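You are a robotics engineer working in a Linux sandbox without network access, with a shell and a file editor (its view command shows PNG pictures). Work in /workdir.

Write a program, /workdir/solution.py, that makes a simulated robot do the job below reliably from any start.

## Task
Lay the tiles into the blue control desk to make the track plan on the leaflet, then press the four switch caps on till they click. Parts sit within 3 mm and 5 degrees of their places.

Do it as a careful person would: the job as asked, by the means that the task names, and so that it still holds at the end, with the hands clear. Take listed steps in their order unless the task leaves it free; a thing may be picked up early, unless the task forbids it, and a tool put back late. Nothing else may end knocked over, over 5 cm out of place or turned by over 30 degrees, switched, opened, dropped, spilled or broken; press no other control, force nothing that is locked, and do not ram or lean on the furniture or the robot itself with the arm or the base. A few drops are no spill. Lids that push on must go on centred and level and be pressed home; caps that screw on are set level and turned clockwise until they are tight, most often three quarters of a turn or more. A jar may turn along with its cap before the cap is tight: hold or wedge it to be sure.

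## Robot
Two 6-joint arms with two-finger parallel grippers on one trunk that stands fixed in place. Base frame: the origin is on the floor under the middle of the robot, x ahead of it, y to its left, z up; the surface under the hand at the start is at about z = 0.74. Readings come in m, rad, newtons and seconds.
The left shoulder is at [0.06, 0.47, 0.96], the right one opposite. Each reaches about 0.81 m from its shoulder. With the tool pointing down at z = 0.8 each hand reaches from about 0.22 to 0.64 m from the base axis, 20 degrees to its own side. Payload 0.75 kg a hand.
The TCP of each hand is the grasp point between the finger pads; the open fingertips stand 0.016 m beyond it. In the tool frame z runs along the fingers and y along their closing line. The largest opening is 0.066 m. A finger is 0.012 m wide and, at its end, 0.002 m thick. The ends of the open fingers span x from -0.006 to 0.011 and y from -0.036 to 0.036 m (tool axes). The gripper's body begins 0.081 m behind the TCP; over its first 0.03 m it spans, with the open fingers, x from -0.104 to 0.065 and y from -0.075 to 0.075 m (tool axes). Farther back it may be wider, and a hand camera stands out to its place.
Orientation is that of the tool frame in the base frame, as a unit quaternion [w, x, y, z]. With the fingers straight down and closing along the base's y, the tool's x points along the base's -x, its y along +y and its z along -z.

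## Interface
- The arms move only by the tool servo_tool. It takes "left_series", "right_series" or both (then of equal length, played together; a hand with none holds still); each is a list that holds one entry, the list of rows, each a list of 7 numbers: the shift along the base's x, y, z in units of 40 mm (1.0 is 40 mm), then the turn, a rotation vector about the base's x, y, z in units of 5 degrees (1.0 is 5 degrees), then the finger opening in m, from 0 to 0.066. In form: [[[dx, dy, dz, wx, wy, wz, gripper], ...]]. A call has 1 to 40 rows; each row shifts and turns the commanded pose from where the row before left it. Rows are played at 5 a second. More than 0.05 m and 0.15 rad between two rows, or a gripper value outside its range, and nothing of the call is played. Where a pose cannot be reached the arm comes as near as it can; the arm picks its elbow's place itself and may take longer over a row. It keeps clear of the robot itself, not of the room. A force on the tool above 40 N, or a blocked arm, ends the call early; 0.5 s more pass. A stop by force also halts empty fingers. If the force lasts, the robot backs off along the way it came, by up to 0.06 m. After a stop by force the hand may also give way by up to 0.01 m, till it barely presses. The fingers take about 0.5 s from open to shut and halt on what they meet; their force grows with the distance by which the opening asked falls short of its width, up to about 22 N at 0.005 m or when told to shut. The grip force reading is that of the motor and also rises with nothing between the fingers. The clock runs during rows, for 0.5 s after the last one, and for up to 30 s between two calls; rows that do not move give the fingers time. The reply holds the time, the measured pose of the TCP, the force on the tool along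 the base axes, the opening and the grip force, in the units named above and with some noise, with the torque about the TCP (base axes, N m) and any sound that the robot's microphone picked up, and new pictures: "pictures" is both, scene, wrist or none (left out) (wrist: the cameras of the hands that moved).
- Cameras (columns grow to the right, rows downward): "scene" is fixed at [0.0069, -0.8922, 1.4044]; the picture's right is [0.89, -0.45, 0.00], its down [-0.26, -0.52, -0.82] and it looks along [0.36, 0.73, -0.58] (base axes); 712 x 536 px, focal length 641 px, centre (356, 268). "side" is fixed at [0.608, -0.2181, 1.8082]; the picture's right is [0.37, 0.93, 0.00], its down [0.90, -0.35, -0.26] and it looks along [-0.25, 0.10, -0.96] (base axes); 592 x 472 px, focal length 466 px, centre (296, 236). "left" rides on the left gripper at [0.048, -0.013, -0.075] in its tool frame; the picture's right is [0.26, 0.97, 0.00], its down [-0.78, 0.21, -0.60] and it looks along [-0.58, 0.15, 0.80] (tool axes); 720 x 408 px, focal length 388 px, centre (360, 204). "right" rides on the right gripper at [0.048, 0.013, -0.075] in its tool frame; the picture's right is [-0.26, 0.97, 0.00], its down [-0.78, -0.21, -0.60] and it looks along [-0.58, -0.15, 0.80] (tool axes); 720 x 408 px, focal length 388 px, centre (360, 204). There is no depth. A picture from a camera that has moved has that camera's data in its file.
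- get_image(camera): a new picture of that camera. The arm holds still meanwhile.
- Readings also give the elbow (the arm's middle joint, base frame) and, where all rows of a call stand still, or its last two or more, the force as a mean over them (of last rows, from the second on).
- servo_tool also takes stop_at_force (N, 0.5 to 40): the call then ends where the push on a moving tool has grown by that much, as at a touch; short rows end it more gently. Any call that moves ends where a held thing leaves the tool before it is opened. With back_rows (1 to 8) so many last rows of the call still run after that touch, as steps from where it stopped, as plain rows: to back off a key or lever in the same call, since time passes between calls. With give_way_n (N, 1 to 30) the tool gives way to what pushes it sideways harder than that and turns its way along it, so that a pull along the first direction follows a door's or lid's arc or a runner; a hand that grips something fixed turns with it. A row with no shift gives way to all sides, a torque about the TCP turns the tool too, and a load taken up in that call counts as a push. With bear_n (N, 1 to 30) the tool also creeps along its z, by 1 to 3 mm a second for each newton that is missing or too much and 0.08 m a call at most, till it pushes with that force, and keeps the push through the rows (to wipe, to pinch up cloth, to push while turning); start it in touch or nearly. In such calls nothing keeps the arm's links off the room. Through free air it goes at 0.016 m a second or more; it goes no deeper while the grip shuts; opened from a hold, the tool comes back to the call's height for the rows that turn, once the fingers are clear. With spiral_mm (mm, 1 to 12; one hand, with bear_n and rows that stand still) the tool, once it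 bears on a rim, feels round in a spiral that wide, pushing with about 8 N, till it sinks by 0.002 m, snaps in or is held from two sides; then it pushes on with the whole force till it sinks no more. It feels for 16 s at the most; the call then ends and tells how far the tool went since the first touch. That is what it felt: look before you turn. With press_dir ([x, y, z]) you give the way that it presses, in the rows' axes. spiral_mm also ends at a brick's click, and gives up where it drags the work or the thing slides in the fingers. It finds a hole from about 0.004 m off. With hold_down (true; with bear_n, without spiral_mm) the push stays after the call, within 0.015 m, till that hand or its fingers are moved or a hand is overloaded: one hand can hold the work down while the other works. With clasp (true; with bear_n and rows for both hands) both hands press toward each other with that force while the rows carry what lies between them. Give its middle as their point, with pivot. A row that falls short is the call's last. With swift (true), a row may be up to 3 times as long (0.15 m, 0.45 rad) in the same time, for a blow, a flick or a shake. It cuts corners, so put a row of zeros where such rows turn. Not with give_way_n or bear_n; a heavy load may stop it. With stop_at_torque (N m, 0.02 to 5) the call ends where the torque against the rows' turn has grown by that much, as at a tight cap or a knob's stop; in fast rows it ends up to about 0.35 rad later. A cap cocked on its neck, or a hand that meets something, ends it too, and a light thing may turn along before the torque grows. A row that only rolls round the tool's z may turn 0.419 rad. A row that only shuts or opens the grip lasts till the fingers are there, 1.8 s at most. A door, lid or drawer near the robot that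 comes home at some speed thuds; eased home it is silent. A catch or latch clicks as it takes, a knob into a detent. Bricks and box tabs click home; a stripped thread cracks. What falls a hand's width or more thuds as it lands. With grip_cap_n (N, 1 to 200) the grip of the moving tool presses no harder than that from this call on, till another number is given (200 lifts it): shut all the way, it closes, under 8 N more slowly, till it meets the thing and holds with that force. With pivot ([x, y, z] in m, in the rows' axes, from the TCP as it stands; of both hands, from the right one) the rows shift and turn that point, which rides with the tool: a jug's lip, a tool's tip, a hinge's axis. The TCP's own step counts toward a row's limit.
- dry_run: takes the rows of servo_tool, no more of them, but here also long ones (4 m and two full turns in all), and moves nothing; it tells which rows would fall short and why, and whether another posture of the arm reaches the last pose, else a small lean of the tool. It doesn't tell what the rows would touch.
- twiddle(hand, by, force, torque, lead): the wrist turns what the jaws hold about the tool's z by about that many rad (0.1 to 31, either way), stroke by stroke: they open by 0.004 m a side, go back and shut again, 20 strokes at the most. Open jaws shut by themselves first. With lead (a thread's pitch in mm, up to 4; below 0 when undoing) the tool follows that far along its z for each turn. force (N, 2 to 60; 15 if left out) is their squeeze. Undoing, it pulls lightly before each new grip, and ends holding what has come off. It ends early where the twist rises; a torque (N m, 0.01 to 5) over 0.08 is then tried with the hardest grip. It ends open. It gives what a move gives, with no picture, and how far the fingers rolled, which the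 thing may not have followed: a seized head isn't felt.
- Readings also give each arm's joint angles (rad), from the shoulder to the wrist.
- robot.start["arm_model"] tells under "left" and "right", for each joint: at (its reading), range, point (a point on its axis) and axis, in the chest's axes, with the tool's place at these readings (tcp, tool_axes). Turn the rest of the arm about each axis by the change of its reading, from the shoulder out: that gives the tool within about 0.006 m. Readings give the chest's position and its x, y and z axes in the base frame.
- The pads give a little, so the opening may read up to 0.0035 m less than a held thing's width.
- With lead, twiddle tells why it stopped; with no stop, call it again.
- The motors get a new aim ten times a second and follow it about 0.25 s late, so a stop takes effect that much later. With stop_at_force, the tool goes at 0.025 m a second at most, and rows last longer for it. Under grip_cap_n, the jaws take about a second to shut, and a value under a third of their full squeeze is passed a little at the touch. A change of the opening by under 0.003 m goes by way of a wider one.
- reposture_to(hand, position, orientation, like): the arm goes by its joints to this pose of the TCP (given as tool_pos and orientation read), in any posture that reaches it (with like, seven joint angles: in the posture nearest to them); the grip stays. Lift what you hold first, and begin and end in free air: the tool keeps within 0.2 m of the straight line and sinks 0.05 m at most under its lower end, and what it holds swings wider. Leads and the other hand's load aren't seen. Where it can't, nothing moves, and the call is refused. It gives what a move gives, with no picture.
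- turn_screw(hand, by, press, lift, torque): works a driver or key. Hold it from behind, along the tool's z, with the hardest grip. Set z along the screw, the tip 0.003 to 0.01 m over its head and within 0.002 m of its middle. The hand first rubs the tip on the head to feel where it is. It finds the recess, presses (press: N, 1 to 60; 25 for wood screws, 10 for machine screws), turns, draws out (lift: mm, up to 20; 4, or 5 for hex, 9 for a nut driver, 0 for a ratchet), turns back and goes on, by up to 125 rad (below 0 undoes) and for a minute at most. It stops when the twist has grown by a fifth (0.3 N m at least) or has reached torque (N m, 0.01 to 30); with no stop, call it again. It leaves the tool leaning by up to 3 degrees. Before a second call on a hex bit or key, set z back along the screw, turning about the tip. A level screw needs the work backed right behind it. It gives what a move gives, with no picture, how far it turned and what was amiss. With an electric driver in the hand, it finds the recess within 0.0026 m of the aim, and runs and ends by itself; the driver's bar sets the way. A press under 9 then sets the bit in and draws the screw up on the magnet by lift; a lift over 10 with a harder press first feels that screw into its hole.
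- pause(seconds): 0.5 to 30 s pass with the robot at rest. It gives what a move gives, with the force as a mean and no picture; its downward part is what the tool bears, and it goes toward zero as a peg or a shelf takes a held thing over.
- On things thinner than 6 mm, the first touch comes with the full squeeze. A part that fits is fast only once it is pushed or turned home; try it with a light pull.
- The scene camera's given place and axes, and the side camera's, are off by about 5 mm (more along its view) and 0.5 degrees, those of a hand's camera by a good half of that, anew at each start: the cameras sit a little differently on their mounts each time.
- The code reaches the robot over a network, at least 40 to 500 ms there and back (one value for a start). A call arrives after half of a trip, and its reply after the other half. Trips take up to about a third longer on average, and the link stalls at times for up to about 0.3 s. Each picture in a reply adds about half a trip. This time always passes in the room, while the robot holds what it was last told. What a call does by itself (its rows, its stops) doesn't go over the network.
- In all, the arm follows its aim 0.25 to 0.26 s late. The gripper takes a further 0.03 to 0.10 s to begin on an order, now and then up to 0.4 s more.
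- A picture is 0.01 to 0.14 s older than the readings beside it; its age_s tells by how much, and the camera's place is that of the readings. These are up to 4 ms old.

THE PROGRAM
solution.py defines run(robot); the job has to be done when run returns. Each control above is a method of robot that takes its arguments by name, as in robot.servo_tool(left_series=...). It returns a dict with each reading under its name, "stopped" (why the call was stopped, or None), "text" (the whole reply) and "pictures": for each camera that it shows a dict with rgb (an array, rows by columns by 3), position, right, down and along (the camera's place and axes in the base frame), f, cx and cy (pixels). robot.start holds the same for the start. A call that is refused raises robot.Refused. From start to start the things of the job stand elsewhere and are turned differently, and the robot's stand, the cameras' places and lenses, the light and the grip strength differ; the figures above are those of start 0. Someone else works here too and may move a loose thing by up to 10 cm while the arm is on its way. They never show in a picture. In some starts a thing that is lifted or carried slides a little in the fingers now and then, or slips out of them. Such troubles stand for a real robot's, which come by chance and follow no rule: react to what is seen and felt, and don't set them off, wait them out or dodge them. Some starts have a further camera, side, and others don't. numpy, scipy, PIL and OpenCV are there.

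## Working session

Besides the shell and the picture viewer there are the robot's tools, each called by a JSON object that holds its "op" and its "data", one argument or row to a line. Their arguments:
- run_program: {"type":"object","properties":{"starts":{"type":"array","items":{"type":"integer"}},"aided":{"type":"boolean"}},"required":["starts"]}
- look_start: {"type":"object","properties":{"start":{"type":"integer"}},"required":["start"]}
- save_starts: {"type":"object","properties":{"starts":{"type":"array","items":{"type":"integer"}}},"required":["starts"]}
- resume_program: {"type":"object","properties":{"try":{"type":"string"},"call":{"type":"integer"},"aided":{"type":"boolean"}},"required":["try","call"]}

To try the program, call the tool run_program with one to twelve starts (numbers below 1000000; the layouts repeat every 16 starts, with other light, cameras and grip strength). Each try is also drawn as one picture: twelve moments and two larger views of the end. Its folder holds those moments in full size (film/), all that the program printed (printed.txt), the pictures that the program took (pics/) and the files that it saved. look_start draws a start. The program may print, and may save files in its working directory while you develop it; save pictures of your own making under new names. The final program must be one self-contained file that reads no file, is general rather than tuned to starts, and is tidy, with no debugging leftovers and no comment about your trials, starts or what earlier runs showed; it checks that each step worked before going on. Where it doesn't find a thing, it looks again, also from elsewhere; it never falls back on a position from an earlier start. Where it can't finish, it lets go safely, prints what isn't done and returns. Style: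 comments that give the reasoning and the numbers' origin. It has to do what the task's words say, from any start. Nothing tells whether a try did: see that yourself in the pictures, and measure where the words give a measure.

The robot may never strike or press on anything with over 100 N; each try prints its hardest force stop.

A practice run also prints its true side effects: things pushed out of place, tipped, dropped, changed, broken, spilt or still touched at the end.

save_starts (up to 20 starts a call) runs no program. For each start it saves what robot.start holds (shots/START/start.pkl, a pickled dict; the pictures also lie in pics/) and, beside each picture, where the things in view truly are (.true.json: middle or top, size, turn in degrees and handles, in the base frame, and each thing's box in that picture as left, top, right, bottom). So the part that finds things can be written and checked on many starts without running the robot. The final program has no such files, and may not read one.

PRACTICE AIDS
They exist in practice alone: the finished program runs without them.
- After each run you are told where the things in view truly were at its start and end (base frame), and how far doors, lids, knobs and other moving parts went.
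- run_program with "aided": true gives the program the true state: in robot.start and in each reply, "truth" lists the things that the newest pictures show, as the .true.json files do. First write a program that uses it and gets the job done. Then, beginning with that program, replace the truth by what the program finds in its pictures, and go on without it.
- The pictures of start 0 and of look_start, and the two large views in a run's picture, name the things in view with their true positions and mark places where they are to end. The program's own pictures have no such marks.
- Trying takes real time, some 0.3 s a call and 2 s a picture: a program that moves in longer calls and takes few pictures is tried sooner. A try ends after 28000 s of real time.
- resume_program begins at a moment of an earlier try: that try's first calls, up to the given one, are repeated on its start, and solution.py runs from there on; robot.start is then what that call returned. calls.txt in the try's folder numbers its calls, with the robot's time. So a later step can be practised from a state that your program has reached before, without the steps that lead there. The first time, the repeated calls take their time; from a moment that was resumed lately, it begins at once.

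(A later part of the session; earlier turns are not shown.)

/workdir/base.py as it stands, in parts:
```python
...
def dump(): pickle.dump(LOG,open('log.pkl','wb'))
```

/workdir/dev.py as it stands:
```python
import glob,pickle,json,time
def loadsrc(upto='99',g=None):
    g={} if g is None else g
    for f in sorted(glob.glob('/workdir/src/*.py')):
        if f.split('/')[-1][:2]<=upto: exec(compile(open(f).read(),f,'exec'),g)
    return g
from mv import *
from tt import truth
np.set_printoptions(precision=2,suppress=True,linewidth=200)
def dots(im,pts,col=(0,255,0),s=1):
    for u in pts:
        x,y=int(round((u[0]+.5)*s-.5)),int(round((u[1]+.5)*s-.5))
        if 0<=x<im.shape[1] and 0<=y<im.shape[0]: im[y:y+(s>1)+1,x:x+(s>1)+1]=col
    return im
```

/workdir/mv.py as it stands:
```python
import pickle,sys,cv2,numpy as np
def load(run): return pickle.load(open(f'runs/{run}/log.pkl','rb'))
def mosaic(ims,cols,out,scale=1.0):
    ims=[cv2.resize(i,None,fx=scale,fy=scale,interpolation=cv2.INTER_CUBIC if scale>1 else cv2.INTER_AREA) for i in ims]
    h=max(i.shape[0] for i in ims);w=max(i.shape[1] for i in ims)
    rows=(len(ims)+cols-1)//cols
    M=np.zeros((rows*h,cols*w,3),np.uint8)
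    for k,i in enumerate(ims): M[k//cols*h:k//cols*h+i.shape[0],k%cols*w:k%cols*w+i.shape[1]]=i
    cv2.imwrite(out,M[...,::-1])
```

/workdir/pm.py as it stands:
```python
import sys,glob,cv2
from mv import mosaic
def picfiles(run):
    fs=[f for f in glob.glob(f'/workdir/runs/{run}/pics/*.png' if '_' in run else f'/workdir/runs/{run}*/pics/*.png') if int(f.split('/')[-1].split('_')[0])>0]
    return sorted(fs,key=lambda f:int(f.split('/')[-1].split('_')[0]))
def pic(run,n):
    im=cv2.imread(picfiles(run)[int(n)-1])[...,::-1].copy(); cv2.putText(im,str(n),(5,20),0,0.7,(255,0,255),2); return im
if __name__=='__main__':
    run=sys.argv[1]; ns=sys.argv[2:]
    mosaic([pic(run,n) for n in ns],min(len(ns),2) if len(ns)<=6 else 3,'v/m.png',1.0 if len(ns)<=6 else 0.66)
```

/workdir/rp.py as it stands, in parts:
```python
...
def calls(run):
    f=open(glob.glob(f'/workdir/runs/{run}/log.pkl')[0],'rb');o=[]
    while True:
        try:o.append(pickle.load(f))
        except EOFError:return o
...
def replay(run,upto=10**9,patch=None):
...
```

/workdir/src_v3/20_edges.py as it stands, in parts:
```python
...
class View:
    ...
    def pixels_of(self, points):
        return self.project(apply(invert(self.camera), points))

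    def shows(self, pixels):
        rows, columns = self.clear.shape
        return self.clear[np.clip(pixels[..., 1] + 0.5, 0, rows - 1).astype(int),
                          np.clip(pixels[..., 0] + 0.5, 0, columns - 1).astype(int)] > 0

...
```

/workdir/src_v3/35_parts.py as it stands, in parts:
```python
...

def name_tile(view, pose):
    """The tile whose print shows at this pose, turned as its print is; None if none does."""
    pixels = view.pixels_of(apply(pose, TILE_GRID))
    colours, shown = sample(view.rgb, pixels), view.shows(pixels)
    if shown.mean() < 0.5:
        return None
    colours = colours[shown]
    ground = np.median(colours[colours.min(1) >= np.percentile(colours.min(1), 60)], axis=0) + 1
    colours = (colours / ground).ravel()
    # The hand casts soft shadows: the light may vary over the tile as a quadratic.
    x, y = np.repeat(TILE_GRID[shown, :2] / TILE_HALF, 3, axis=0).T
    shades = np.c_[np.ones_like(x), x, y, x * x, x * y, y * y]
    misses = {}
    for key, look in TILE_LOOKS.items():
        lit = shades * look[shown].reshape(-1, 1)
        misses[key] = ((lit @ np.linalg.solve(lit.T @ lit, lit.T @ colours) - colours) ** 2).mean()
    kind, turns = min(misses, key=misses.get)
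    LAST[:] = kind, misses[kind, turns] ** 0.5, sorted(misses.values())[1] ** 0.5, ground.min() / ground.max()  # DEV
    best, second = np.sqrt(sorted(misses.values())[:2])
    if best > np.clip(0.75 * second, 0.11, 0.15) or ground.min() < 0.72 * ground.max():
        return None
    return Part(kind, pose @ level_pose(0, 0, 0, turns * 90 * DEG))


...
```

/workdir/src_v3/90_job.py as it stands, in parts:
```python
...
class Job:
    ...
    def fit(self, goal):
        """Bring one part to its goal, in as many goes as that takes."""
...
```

```bash
cd /workdir && grep -n -B22 -m1 'left 15.2' runs/014_start7/dbg.txt | grep -v -E 'travel|arrived' | cut -c1-190; grep -A12 -m1 'left 15.2' runs/014_start7/dbg.txt | cut -c1-190; echo; grep -B16 -A6 -m1 'left 13.7' runs/014_start8/dbg.txt | grep -v -E 'travel|arrived' | cut -c1-190
```

```text
326-c274 p63 506s   measure points 0.95 0.74 points [0.1, 0.206, 0.951] [ 2.2  1.7 -0.2] [ 0.  -0.3  0. ]
327-c276 p63 508s   nudge [ 0.4  2.2 -6. ] shift [ 0.1  4.8 -6.5] left [ 0.4  0.2 -0.6] slack [ 2.5 16.  -1.   1.3  1.5  2. ] load 0.4
328-c277 p63 509s   nudge [ 0.1  0.1 -6.2] shift [ 1.2  0.5 -4.5] left [-0.4 -0.3 -1.5] slack [ 2.5 16.  -0.5  2.4  1.4  1.6] load 1.0
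329-c278 p63 510s   nudge [-0.6 -0.3 -7. ] shift [-0.6 -3.7 -8.8] left [-1.3  0.8  1.8] slack [-2.5  9.5  6.8 -1.7 -3.5  2. ] load -0.1
330-c279 p63 511s   nudge [-1.2  0.6 -5.1] shift [-2.1  2.9 -6.6] left [-1.6 -0.5 -2.8] slack [ 2.5 14.6  6.5 -3.  -3.4  2. ] load -0.2
331-c280 p63 513s   nudge [-1.3 -0.4 -2.8] shift [-0.7 -0.2 -0.9] left [1.9 0.1 4.6] slack [ 2.5  2.5  4.9 -2.8 -3.3  2. ] load -0.9
332-c281 p63 514s   width 44.2 [ 5.  -3.4  7.9] [0.5 0.1 0.4]
333-c282 p64 515s   measure points 0.90 0.84 points [0.102, 0.2, 0.953] [ 0.2 -1.2  9.1] [-0.5 -0.3  0.1]
334-c282 p64 515s carry points choice 0 1 0.00
337-c285 p65 521s   measure points 0.82 0.84 points [0.101, 0.174, 0.955] [ 0.1 -0.   0.1] [0.2 0.1 0. ]
338-c285 p65 521s   desk 0.97 212 [-0.1 -2.9 -0.3] [0.  0.2 0.1] anchor [-0.5 -1.8 -0.9] [0.3 0.3 0.2]
339-c287 p65 524s   nudge [ 0.7  0.9 -4.1] shift [ 2.1  3.3 -0.4] left [1.2 1.4 1.3] slack [ 2.5 13.5 -7.   0.2  3.3 -2. ] load -0.6
340-c288 p65 524s   nudge [ 0.7  0.8 -4.4] shift [ 2.4  0.6 -5.4] left [0.5 0.5 0.8] slack [-0.6 16.  -7.  -2.5 -3.7 -2. ] load 0.2
341-c289 p65 526s   nudge [ 0.1  0.  -4.3] shift [-1.2 -4.1 -7.4] left [1.1 1.8 3.9] slack [-2.5  3.1  6.1 -2.6 -2.9  2. ] load -0.4
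342-c290 p65 527s   nudge [ 0.9  1.4 -4.4] shift [ 0.7  4.4 -7.2] left [0.4 0.4 1.1] slack [ 1.1 16.  -7.  -3.   0.8  2. ] load 0.6
343-c291 p65 528s   nudge [ 0.3  0.3 -4.1] shift [ 0.1  1.4 -4. ] left [ 0.3 -0.1  0.4] slack [ 2.5 16.  -6.9 -3.  -3.   2. ] load 1.1
344-c292 p65 529s   nudge [ 0.3 -0.1 -4. ] shift [ 0.1 -5.2 -7.1] left [-1.  -1.3 -3.1] slack [-2.5 16.   7.  -3.  -2.4  2. ] load 6.2
345:c292 p65 529s   lowered: short 1.0 left 15.2 [ 1.4 -1.2 16.2] [0.3 0.1 0.2]
c292 p65 529s   lowered: short 1.0 left 15.2 [ 1.4 -1.2 16.2] [0.3 0.1 0.2]
c294 p65 534s   RUB 1.5 [ 1.6 -1.2 16.4] [-0.3  0.3  0.4]
c295 p65 535s   nudge [ 0.   0.  -3.9] shift [ 0.1 -0.  -3.8] left [-0.1 -0.1 -3.7] slack [-2.5 16.   7.  -3.  -4.   2. ] load 6.5
c295 p65 535s   lowered: left 15.3 [ 1.6 -1.2 16.3] [-0.3  0.2  0.4]
c297 p65 540s   RUB 2.5 [ 2.7 -2.2 17.1] [-0.9  0.3  1.1]
c298 p65 541s   nudge [ 0.  0. -4.] shift [ 0.2 -0.1 -3.9] left [ 0.  -0.  -3.7] slack [-2.5 16.  -0.9  0.4 -2.2  2. ] load 1.1
c299 p65 542s   nudge [ 0.  -0.  -3.9] shift [ 1.   1.4 -2.3] left [ 0.1 -0.  -3.8] slack [-2.5 16.  -7.  -1.7  1.7  1.3] load 6.5
c299 p65 542s   lowered: left 15.7 [ 2.7 -2.2 16.7] [-0.8  0.2  1. ]
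c301 p65 547s   RUB 2.5 [ 2.7 -2.  17.1] [-1.2  0.2  1.5]
c302 p65 548s   nudge [ 0.  0. -4.] shift [-0.3 -0.7 -4.7] left [-0.1 -0.  -3.6] slack [-2.5 16.   7.   0.9 -4.   2. ] load 3.9
c302 p65 548s   lowered: left 15.7 [ 2.7 -2.1 16.7] [-1.3  0.1  1.4]
c304 p65 553s   RUB 4.0 [ 2.7 -1.8 17. ] [-1.8  0.3  1.8]
c305 p65 554s   nudge [ 0.  0. -4.] shift [ 0.3 -0.5 -4.1] left [-0.3 -0.3 -3.3] slack [-2.5 16.   7.  -2.7  0.6  2. ] load 6.9

c348 p69 602s   measure blank 0.95 0.78 blank [0.04, 0.133, 0.823] [ 1.3  0.6 -0.7] [-0.6  0.1 -0. ]
c350 p69 605s   nudge [-1.4  1.1 -6.1] shift [-2.9  0.3 -9.3] left [-2.6  0.3 -1.4] slack [ 2.5 16.   6.   2.5 -4.  -2. ] load 0.0
c351 p69 606s   nudge [-2.6  0.2 -6.6] shift [-2.8  0.1 -6.9] left [ 0.  -0.3  0.2] slack [ 2.5 14.8  5.6  1.7 -3.8 -2. ] load -0.2
c352 p69 607s   nudge [-0.8 -0.2 -6.5] shift [-1.  -3.2 -7.6] left [ 1.2 -1.3  2.4] slack [-2.5 15.1  6.   2.2 -4.  -2. ] load -0.2
c353 p69 608s   nudge [ 0.8 -1.  -4. ] shift [ 2.9 -1.  -1. ] left [ 0.4 -0.8 -0.3] slack [-2.5 16.  -6.5 -1.3  4.   2. ] load 0.1
c354 p69 610s   width 48.0 [ 0.1  0.  -0.2] [ 0.3  0.2 -0.8]
c355 p70 611s   measure blank 0.84 0.83 blank [0.066, 0.106, 0.825] [ 1.3 -1.  -0.3] [-0.1 -0.   0.4]
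c355 p70 611s carry blank choice 2 4 0.14
c358 p71 618s   measure blank 0.90 0.83 blank [0.039, 0.172, 0.871] [-0. -0. -0.] [ 0.1 -0.2  0.5]
c358 p71 618s   desk 0.97 284 [-0.7  1.1  0.4] [-0.5 -0.2  0.1] anchor [-0.9 -0.5 -0.7] [-0.4  0.1  0.2]
c360 p71 620s   nudge [-0.7  0.4 -4.2] shift [-3.8 -1.2 -7.4] left [0.1 0.4 1.6] slack [ 2.5 14.8  5.8  3.  -4.  -2. ] load -0.3
c361 p71 621s   nudge [-0.5 -0.1 -3.9] shift [-0.9 -0.4 -4.8] left [ 0.4 -0.2  0.2] slack [ 2.5 15.8  7.   3.  -4.  -2. ] load 0.2
c362 p71 622s   nudge [-0.2 -0.5 -3.8] shift [ 3.8 -0.7 -0.6] left [-0.1 -0.9 -2.3] slack [-2.5 16.  -2.6  0.5  4.  -0.4] load 2.5
c362 p71 622s   lowered: short 1.0 left 13.7 [ 1.  -0.  14.7] [-0.4 -0.  -0.1]
c364 p71 627s   RUB 1.5 [ 0.8  0.1 14.3] [-0.4 -0.2  0.1]
c364 p71 627s   lowered: left 13.3 [ 0.8  0.1 14.3] [-0.4 -0.2  0.1]
c366 p71 632s   RUB 2.5 [ 1.4  0.1 14.4] [-0.3 -0.3 -0. ]
c366 p71 632s   lowered: left 13.4 [ 1.4  0.1 14.4] [-0.3 -0.3 -0. ]
c368 p71 638s   RUB 2.5 [ 1.5 -0.1 14.3] [-0.4 -0.5  0.3]
c368 p71 638s   lowered: left 13.3 [ 1.5 -0.1 14.3] [-0.4 -0.5  0.3]
```

```bash
cd /workdir && grep -v -E 'travel|arrived|nudge|desk ' runs/014_start14/dbg.txt | awk '/== step platform 0/{f=1} f' | cut -c1-170 | grep -E 'step|None|AMISS|notice' | head -70
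```

```text
c120 p41 273s == step platform 0
c124 p43 278s   measure platform 0.37 1.00 None [0.149, 0.154, 0.657] [-0.7  8.3 -0.4] [-3.   0.2  0.4]
c124 p43 278s AMISS platform False
c126 p44 283s notice [('mirrored points', [320.0, -156.0]), ('straight', [419.0, 116.0])] 15
c128 p45 288s notice [('engine shed', [593.0, 158.0]), ('curve', [497.0, 219.0]), ('points', [563.0, 235.0]), ('green cap', [458.0, 283.0])] 14
c131 p46 303s notice [('points', [319.0, -348.0]), ('curve', [524.0, -338.0]), ('mirrored points', [320.0, -158.0])] 14
c133 p47 310s notice [('curve', [523.0, -338.0]), ('blank', [600.0, -336.0]), ('black cap', [570.0, -266.0]), ('black cap', [601.0, -175.0])] 14
c135 p48 313s notice [('turntable', [435.0, -444.0]), ('curve', [523.0, -339.0]), ('black cap', [571.0, -266.0])] 14
c137 p49 318s notice [('signal', [311.0, 37.0])] 15
c139 p50 326s notice [('curve', [523.0, -337.0]), ('blank', [601.0, -335.0]), ('black cap', [571.0, -265.0])] 15
c142 p51 336s notice [('signal', [315.0, 41.0]), ('straight', [423.0, 118.0]), ('curve', [497.0, 219.0])] 15
c144 p52 340s notice [('points', [564.0, 236.0])] 15
c146 p53 349s notice [] 14
c148 p54 359s notice [('straight', [422.0, 117.0]), ('curve', [497.0, 220.0]), ('black cap', [659.0, 256.0]), ('green cap', [458.0, 283.0])] 13
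c150 p55 362s notice [('curve', [497.0, 221.0]), ('green cap', [459.0, 284.0])] 13
c152 p56 366s notice [('signal', [314.0, 40.0]), ('straight', [422.0, 117.0]), ('black cap', [603.0, -175.0])] 13
c155 p57 375s notice [('mirrored points', [320.0, -159.0])] 13
c157 p58 380s notice [] 13
c159 p59 387s notice [('curve', [524.0, -338.0]), ('blank', [602.0, -335.0]), ('black cap', [571.0, -266.0]), ('black cap', [602.0, -174.0])] 13
c159 p59 387s == step curve 0
c184 p63 430s == step engine shed 0
c187 p64 445s   measure engine shed 0.06 1.00 None [0.051, 0.17, 0.616] [-0.1  0.2 19.8] [-0.5 -0.2 -1.2]
c187 p64 445s notice [('engine shed', [519.0, 143.0])] 12
c187 p64 445s == step engine shed 1
c210 p68 479s == step engine shed 2
c234 p72 516s == step signal 0
c260 p76 559s == step points 0
c262 p77 561s   measure points 0.41 0.95 None [0.168, 0.18, 0.671] [-2.5  5.6 -0.3] [-0.5 -2.   0.1]
c262 p77 561s AMISS points False
c264 p78 564s   measure points 0.37 0.92 None [0.219, 0.225, 0.687] [-0.7  0.7 -0.2] [-2.3  0.2  0.4]
c264 p78 564s AMISS points False
c266 p79 569s notice [('mirrored points', [320.0, -155.0]), ('straight', [419.0, 117.0])] 10
c268 p80 573s notice [('curve', [497.0, 220.0]), ('points', [564.0, 235.0]), ('green cap', [459.0, 283.0])] 11
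c296 p84 617s == step points 0
c320 p88 658s == step points 1
c348 p92 709s == step mirrored points 0
c374 p96 740s == step blank 0
c399 p100 782s == step curve 0
c421 p104 817s == step straight 0
c443 p108 844s == step turntable 0
c483 p113 906s   measure platform 0.38 1.00 None [0.194, 0.255, 0.782] [-0.7 -1.1 -0. ] [-0.3  0.1 -0.1]
c483 p113 906s AMISS platform False
c490 p116 926s == step platform 0
c492 p117 931s   measure platform 0.28 1.00 None [0.311, 0.345, 0.931] [-0.8 -0.9 -0. ] [ 0.2 -0.  -0.1]
c492 p117 931s AMISS platform False
c494 p118 935s notice [('black cap', [571.0, -266.0]), ('black cap', [602.0, -174.0])] 4
c496 p119 938s notice [] 4
c498 p120 943s notice [('black cap', [571.0, -266.0])] 4
c501 p121 952s notice [('green cap', [457.0, 283.0])] 4
c503 p122 959s notice [('platform', [428.0, 203.0]), ('blank', [259.0, 286.0])] 6
c525 p126 995s == step platform 1
c528 p127 1004s   measure platform 1.00 1.00 None [0.123, 0.136, 0.992] [ 0.6 -1.  -0.3] [0.5 0.  0. ]
c528 p127 1004s notice [] 5
c528 p127 1004s == step platform 2
c530 p128 1012s notice [('platform', [309.0, -1.0])] 6
c532 p129 1020s   measure platform 1.00 1.00 None [0.123, 0.141, 0.993] [ 0.4  0.7 -0.7] [ 0.3  0.1 -0.1]
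c532 p129 1020s notice [] 5
c532 p129 1020s == step platform 3
c534 p130 1028s notice [('platform', [309.0, -1.0])] 6
c536 p131 1035s   measure platform 1.00 1.00 None [0.122, 0.14, 0.992] [ 0.7  0.9 -0.9] [ 0.2  0.  -0. ]
c536 p131 1035s notice [] 5
c536 p131 1035s == step platform 4
c538 p132 1043s notice [('platform', [309.0, -1.0])] 6
c540 p133 1050s   measure platform 1.00 1.00 None [0.125, 0.133, 0.995] [ 0.3  0.9 -0.6] [0.3 0.1 0.1]
c540 p133 1050s notice [] 5
c540 p133 1050s == step platform 5
c542 p134 1058s notice [('platform', [308.0, -1.0])] 6
c544 p135 1066s   measure platform 1.00 1.00 None [0.124, 0.134, 0.996] [ 0.5  0.3 -0.7] [0.2 0.1 0. ]
c544 p135 1066s notice [] 5
c544 p135 1066s == step platform 6
```

```bash
cd /workdir && python3 pm.py 014_start14 127 129 44 45
```

```text
(no output)
```

View /workdir/v/m.png

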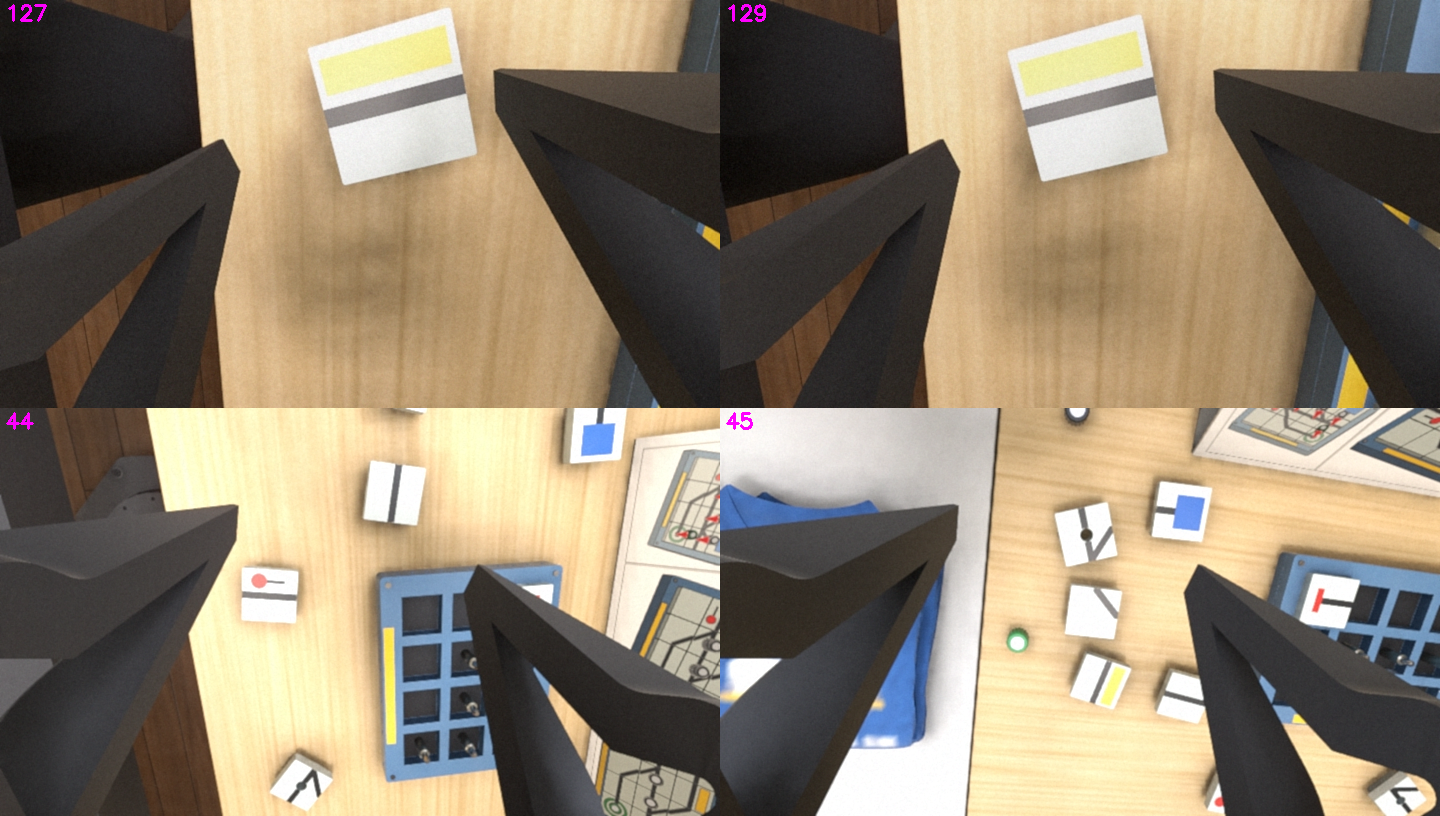

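```bash
cd /workdir && cat rp.py; cat t28.py | head -40; ls src_v2; ls runs/014_start7 | head; du -sh runs; df -h . | tail -1
```

```text
"""replay(run) -> (globals of that run's solution, list of views with .tool,.p,.c; job)"""
from dev import *
import os
from pm import picfiles
def calls(run):
    f=open(glob.glob(f'/workdir/runs/{run}/log.pkl')[0],'rb');o=[]
    while True:
        try:o.append(pickle.load(f))
        except EOFError:return o
class End(BaseException): pass
class Replay:
    class Refused(Exception): pass
    def __init__(s,run,upto):
        s.C=calls(run);s.i=0;s.files=picfiles(run+'/');s.upto=upto
        s.start=s.C[0][2]
        for c,p in s.start['pictures'].items(): p['rgb']=cv2.imread(f'/workdir/runs/{run}/pics/000_{c}.png')[...,::-1].copy()
    def __getattr__(s,name):
        def call(**kw):
            s.i+=1
            if s.i>=min(len(s.C),s.upto+1): raise End()
            n,k,r,p=s.C[s.i]; assert n==name and k.keys()==kw.keys(),(s.i,n,name,k.keys(),kw.keys())
            r=dict(r); r['pictures']={c:dict(pp,rgb=cv2.imread(s.files[p-1])[...,::-1].copy()) for c,pp in r['pictures'].items()}
            return r
        return call
def replay(run,upto=10**9,patch=None):
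    g={}; exec(compile(open(f'/workdir/runs/{run}/solution.py').read(),'sol','exec'),g)
    g['_STATE']['file']='/tmp/dbg_replay.txt'; open('/tmp/dbg_replay.txt','w')
    jobs=[]; J=g['Job'].__init__
    def init(s,*a): jobs.append(s); J(s,*a)
    g['Job'].__init__=init
    if patch: patch(g)
    try: g['main'](g['Recorder'](Replay(run,upto)))
    except End: pass
    return g,jobs[0]
from rp import *
import sys
for s in sys.argv[1:]:
    run=f'012_start{s}'; out=[]
    def patch(g):
        M=g['Scene'].measure
        def measure(self,view,kind,pose,spread):
            r=M(self,view,kind,pose,spread)
            clear=view.clear.copy()
            if g['is_tile'](kind): self.cover_switches(view,pose)
            out.append(dict(run=run,p=g['_STATE']['pic'],who=sys._getframe(1).f_code.co_name,camera=view.camera,clear=np.packbits(view.clear),f=view.focal,c=view.centre,kind=kind,guess=pose,spread=spread,r=r,tool=self.calibration.tool(view.hand,view.q)))
            view.clear=clear
            return r
        g['Scene'].measure=measure
    try: replay(run,upto=900,patch=patch)
    except Exception as e: print(run,repr(e))
    pickle.dump(out,open(f'v/meas{s}.pkl','wb')); print(run,len(out))
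00_head.py
10_geom.py
20_edges.py
30_models.py
35_parts.py
40_calib.py
50_room.py
60_arm.py
70_scene.py
80_job.py
calls.txt
dbg.txt
film
film.png
log.pkl
pics
printed.txt
solution.py
1.7G	runs
/dev/vda        252G  3.3G   78G   5% /
```

```bash
cd /workdir && cat > t41.py <<'E'
"""collect name_tile samples: python3 t41.py RUN..."""
from rp import *
import sys
GRID=np.dstack(np.meshgrid(*[np.linspace(-19.5,19.5,27)*.001]*2,0))
for run in sys.argv[1:]:
    out=[]; C=calls(run)
    def patch(g):
        V=g['View'].__init__
        def init(s,*a,**k): V(s,*a,**k); s.n=g['_STATE']['n']; s.p=g['_STATE']['pic']
        g['View'].__init__=init
        N=g['name_tile']
        def name(view,pose,*a):
            r=N(view,pose,*a)
            px=view.pixels_of(g['apply'](pose,GRID)); mid=g['apply'](pose,(0,0,-.011))
            lab=None;d=99
            for t in C[view.n][2].get('truth') or []:
                if t['name'].endswith('tile'):
                    e=np.linalg.norm(np.array(t['centre'])-mid)*1000
                    if e<d: d=e;lab=(t['name'][:-5],t['yaw'])
            fr=sys._getframe(1); fit=fr.f_locals.get('fit')
            out.append(dict(run=run,p=view.p,who=fr.f_code.co_name,col=g['sample'](view.rgb,px).astype(np.float16),shown=view.shows(px),pose=pose,d=d,lab=lab,old=r and r.kind,q=fit.quality,vis=fit.visible,px=px[13,13],dist=np.linalg.norm(view.camera[:3,3]-pose[:3,3])))
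            return r
        g['name_tile']=name
    try: replay(run,upto=900,patch=patch)
    except Exception as e: print(run,repr(e))
    pickle.dump(out,open(f'v/name_{run}.pkl','wb')); print(run,len(out),flush=True)
E
export OMP_NUM_THREADS=1 OPENBLAS_NUM_THREADS=1; (python3 t41.py 014_start14 014_start7 012_start{0,1,2,3,4,5} > /tmp/a.txt 2>&1 &) ; python3 t41.py 014_start15 014_start8 012_start{6,9,10,11,12,13}; sleep 20; cat /tmp/a.txt
```

```text
The tiles are laid and the four caps have clicked on.
014_start15 179
The tiles are laid and the four caps have clicked on.
014_start8 217
012_start6 215
not done: []
012_start9 186
not done: []
012_start10 233
012_start11 320
not done: []
012_start12 183
012_start13 233
The tiles are laid and the four caps have clicked on.
014_start14 502
The tiles are laid and the four caps have clicked on.
014_start7 224
not done: []
012_start0 199
not done: ['black cap']
012_start1 303
not done: []
012_start2 186
not done: ['black cap']
012_start3 257
not done: []
012_start4 197
```

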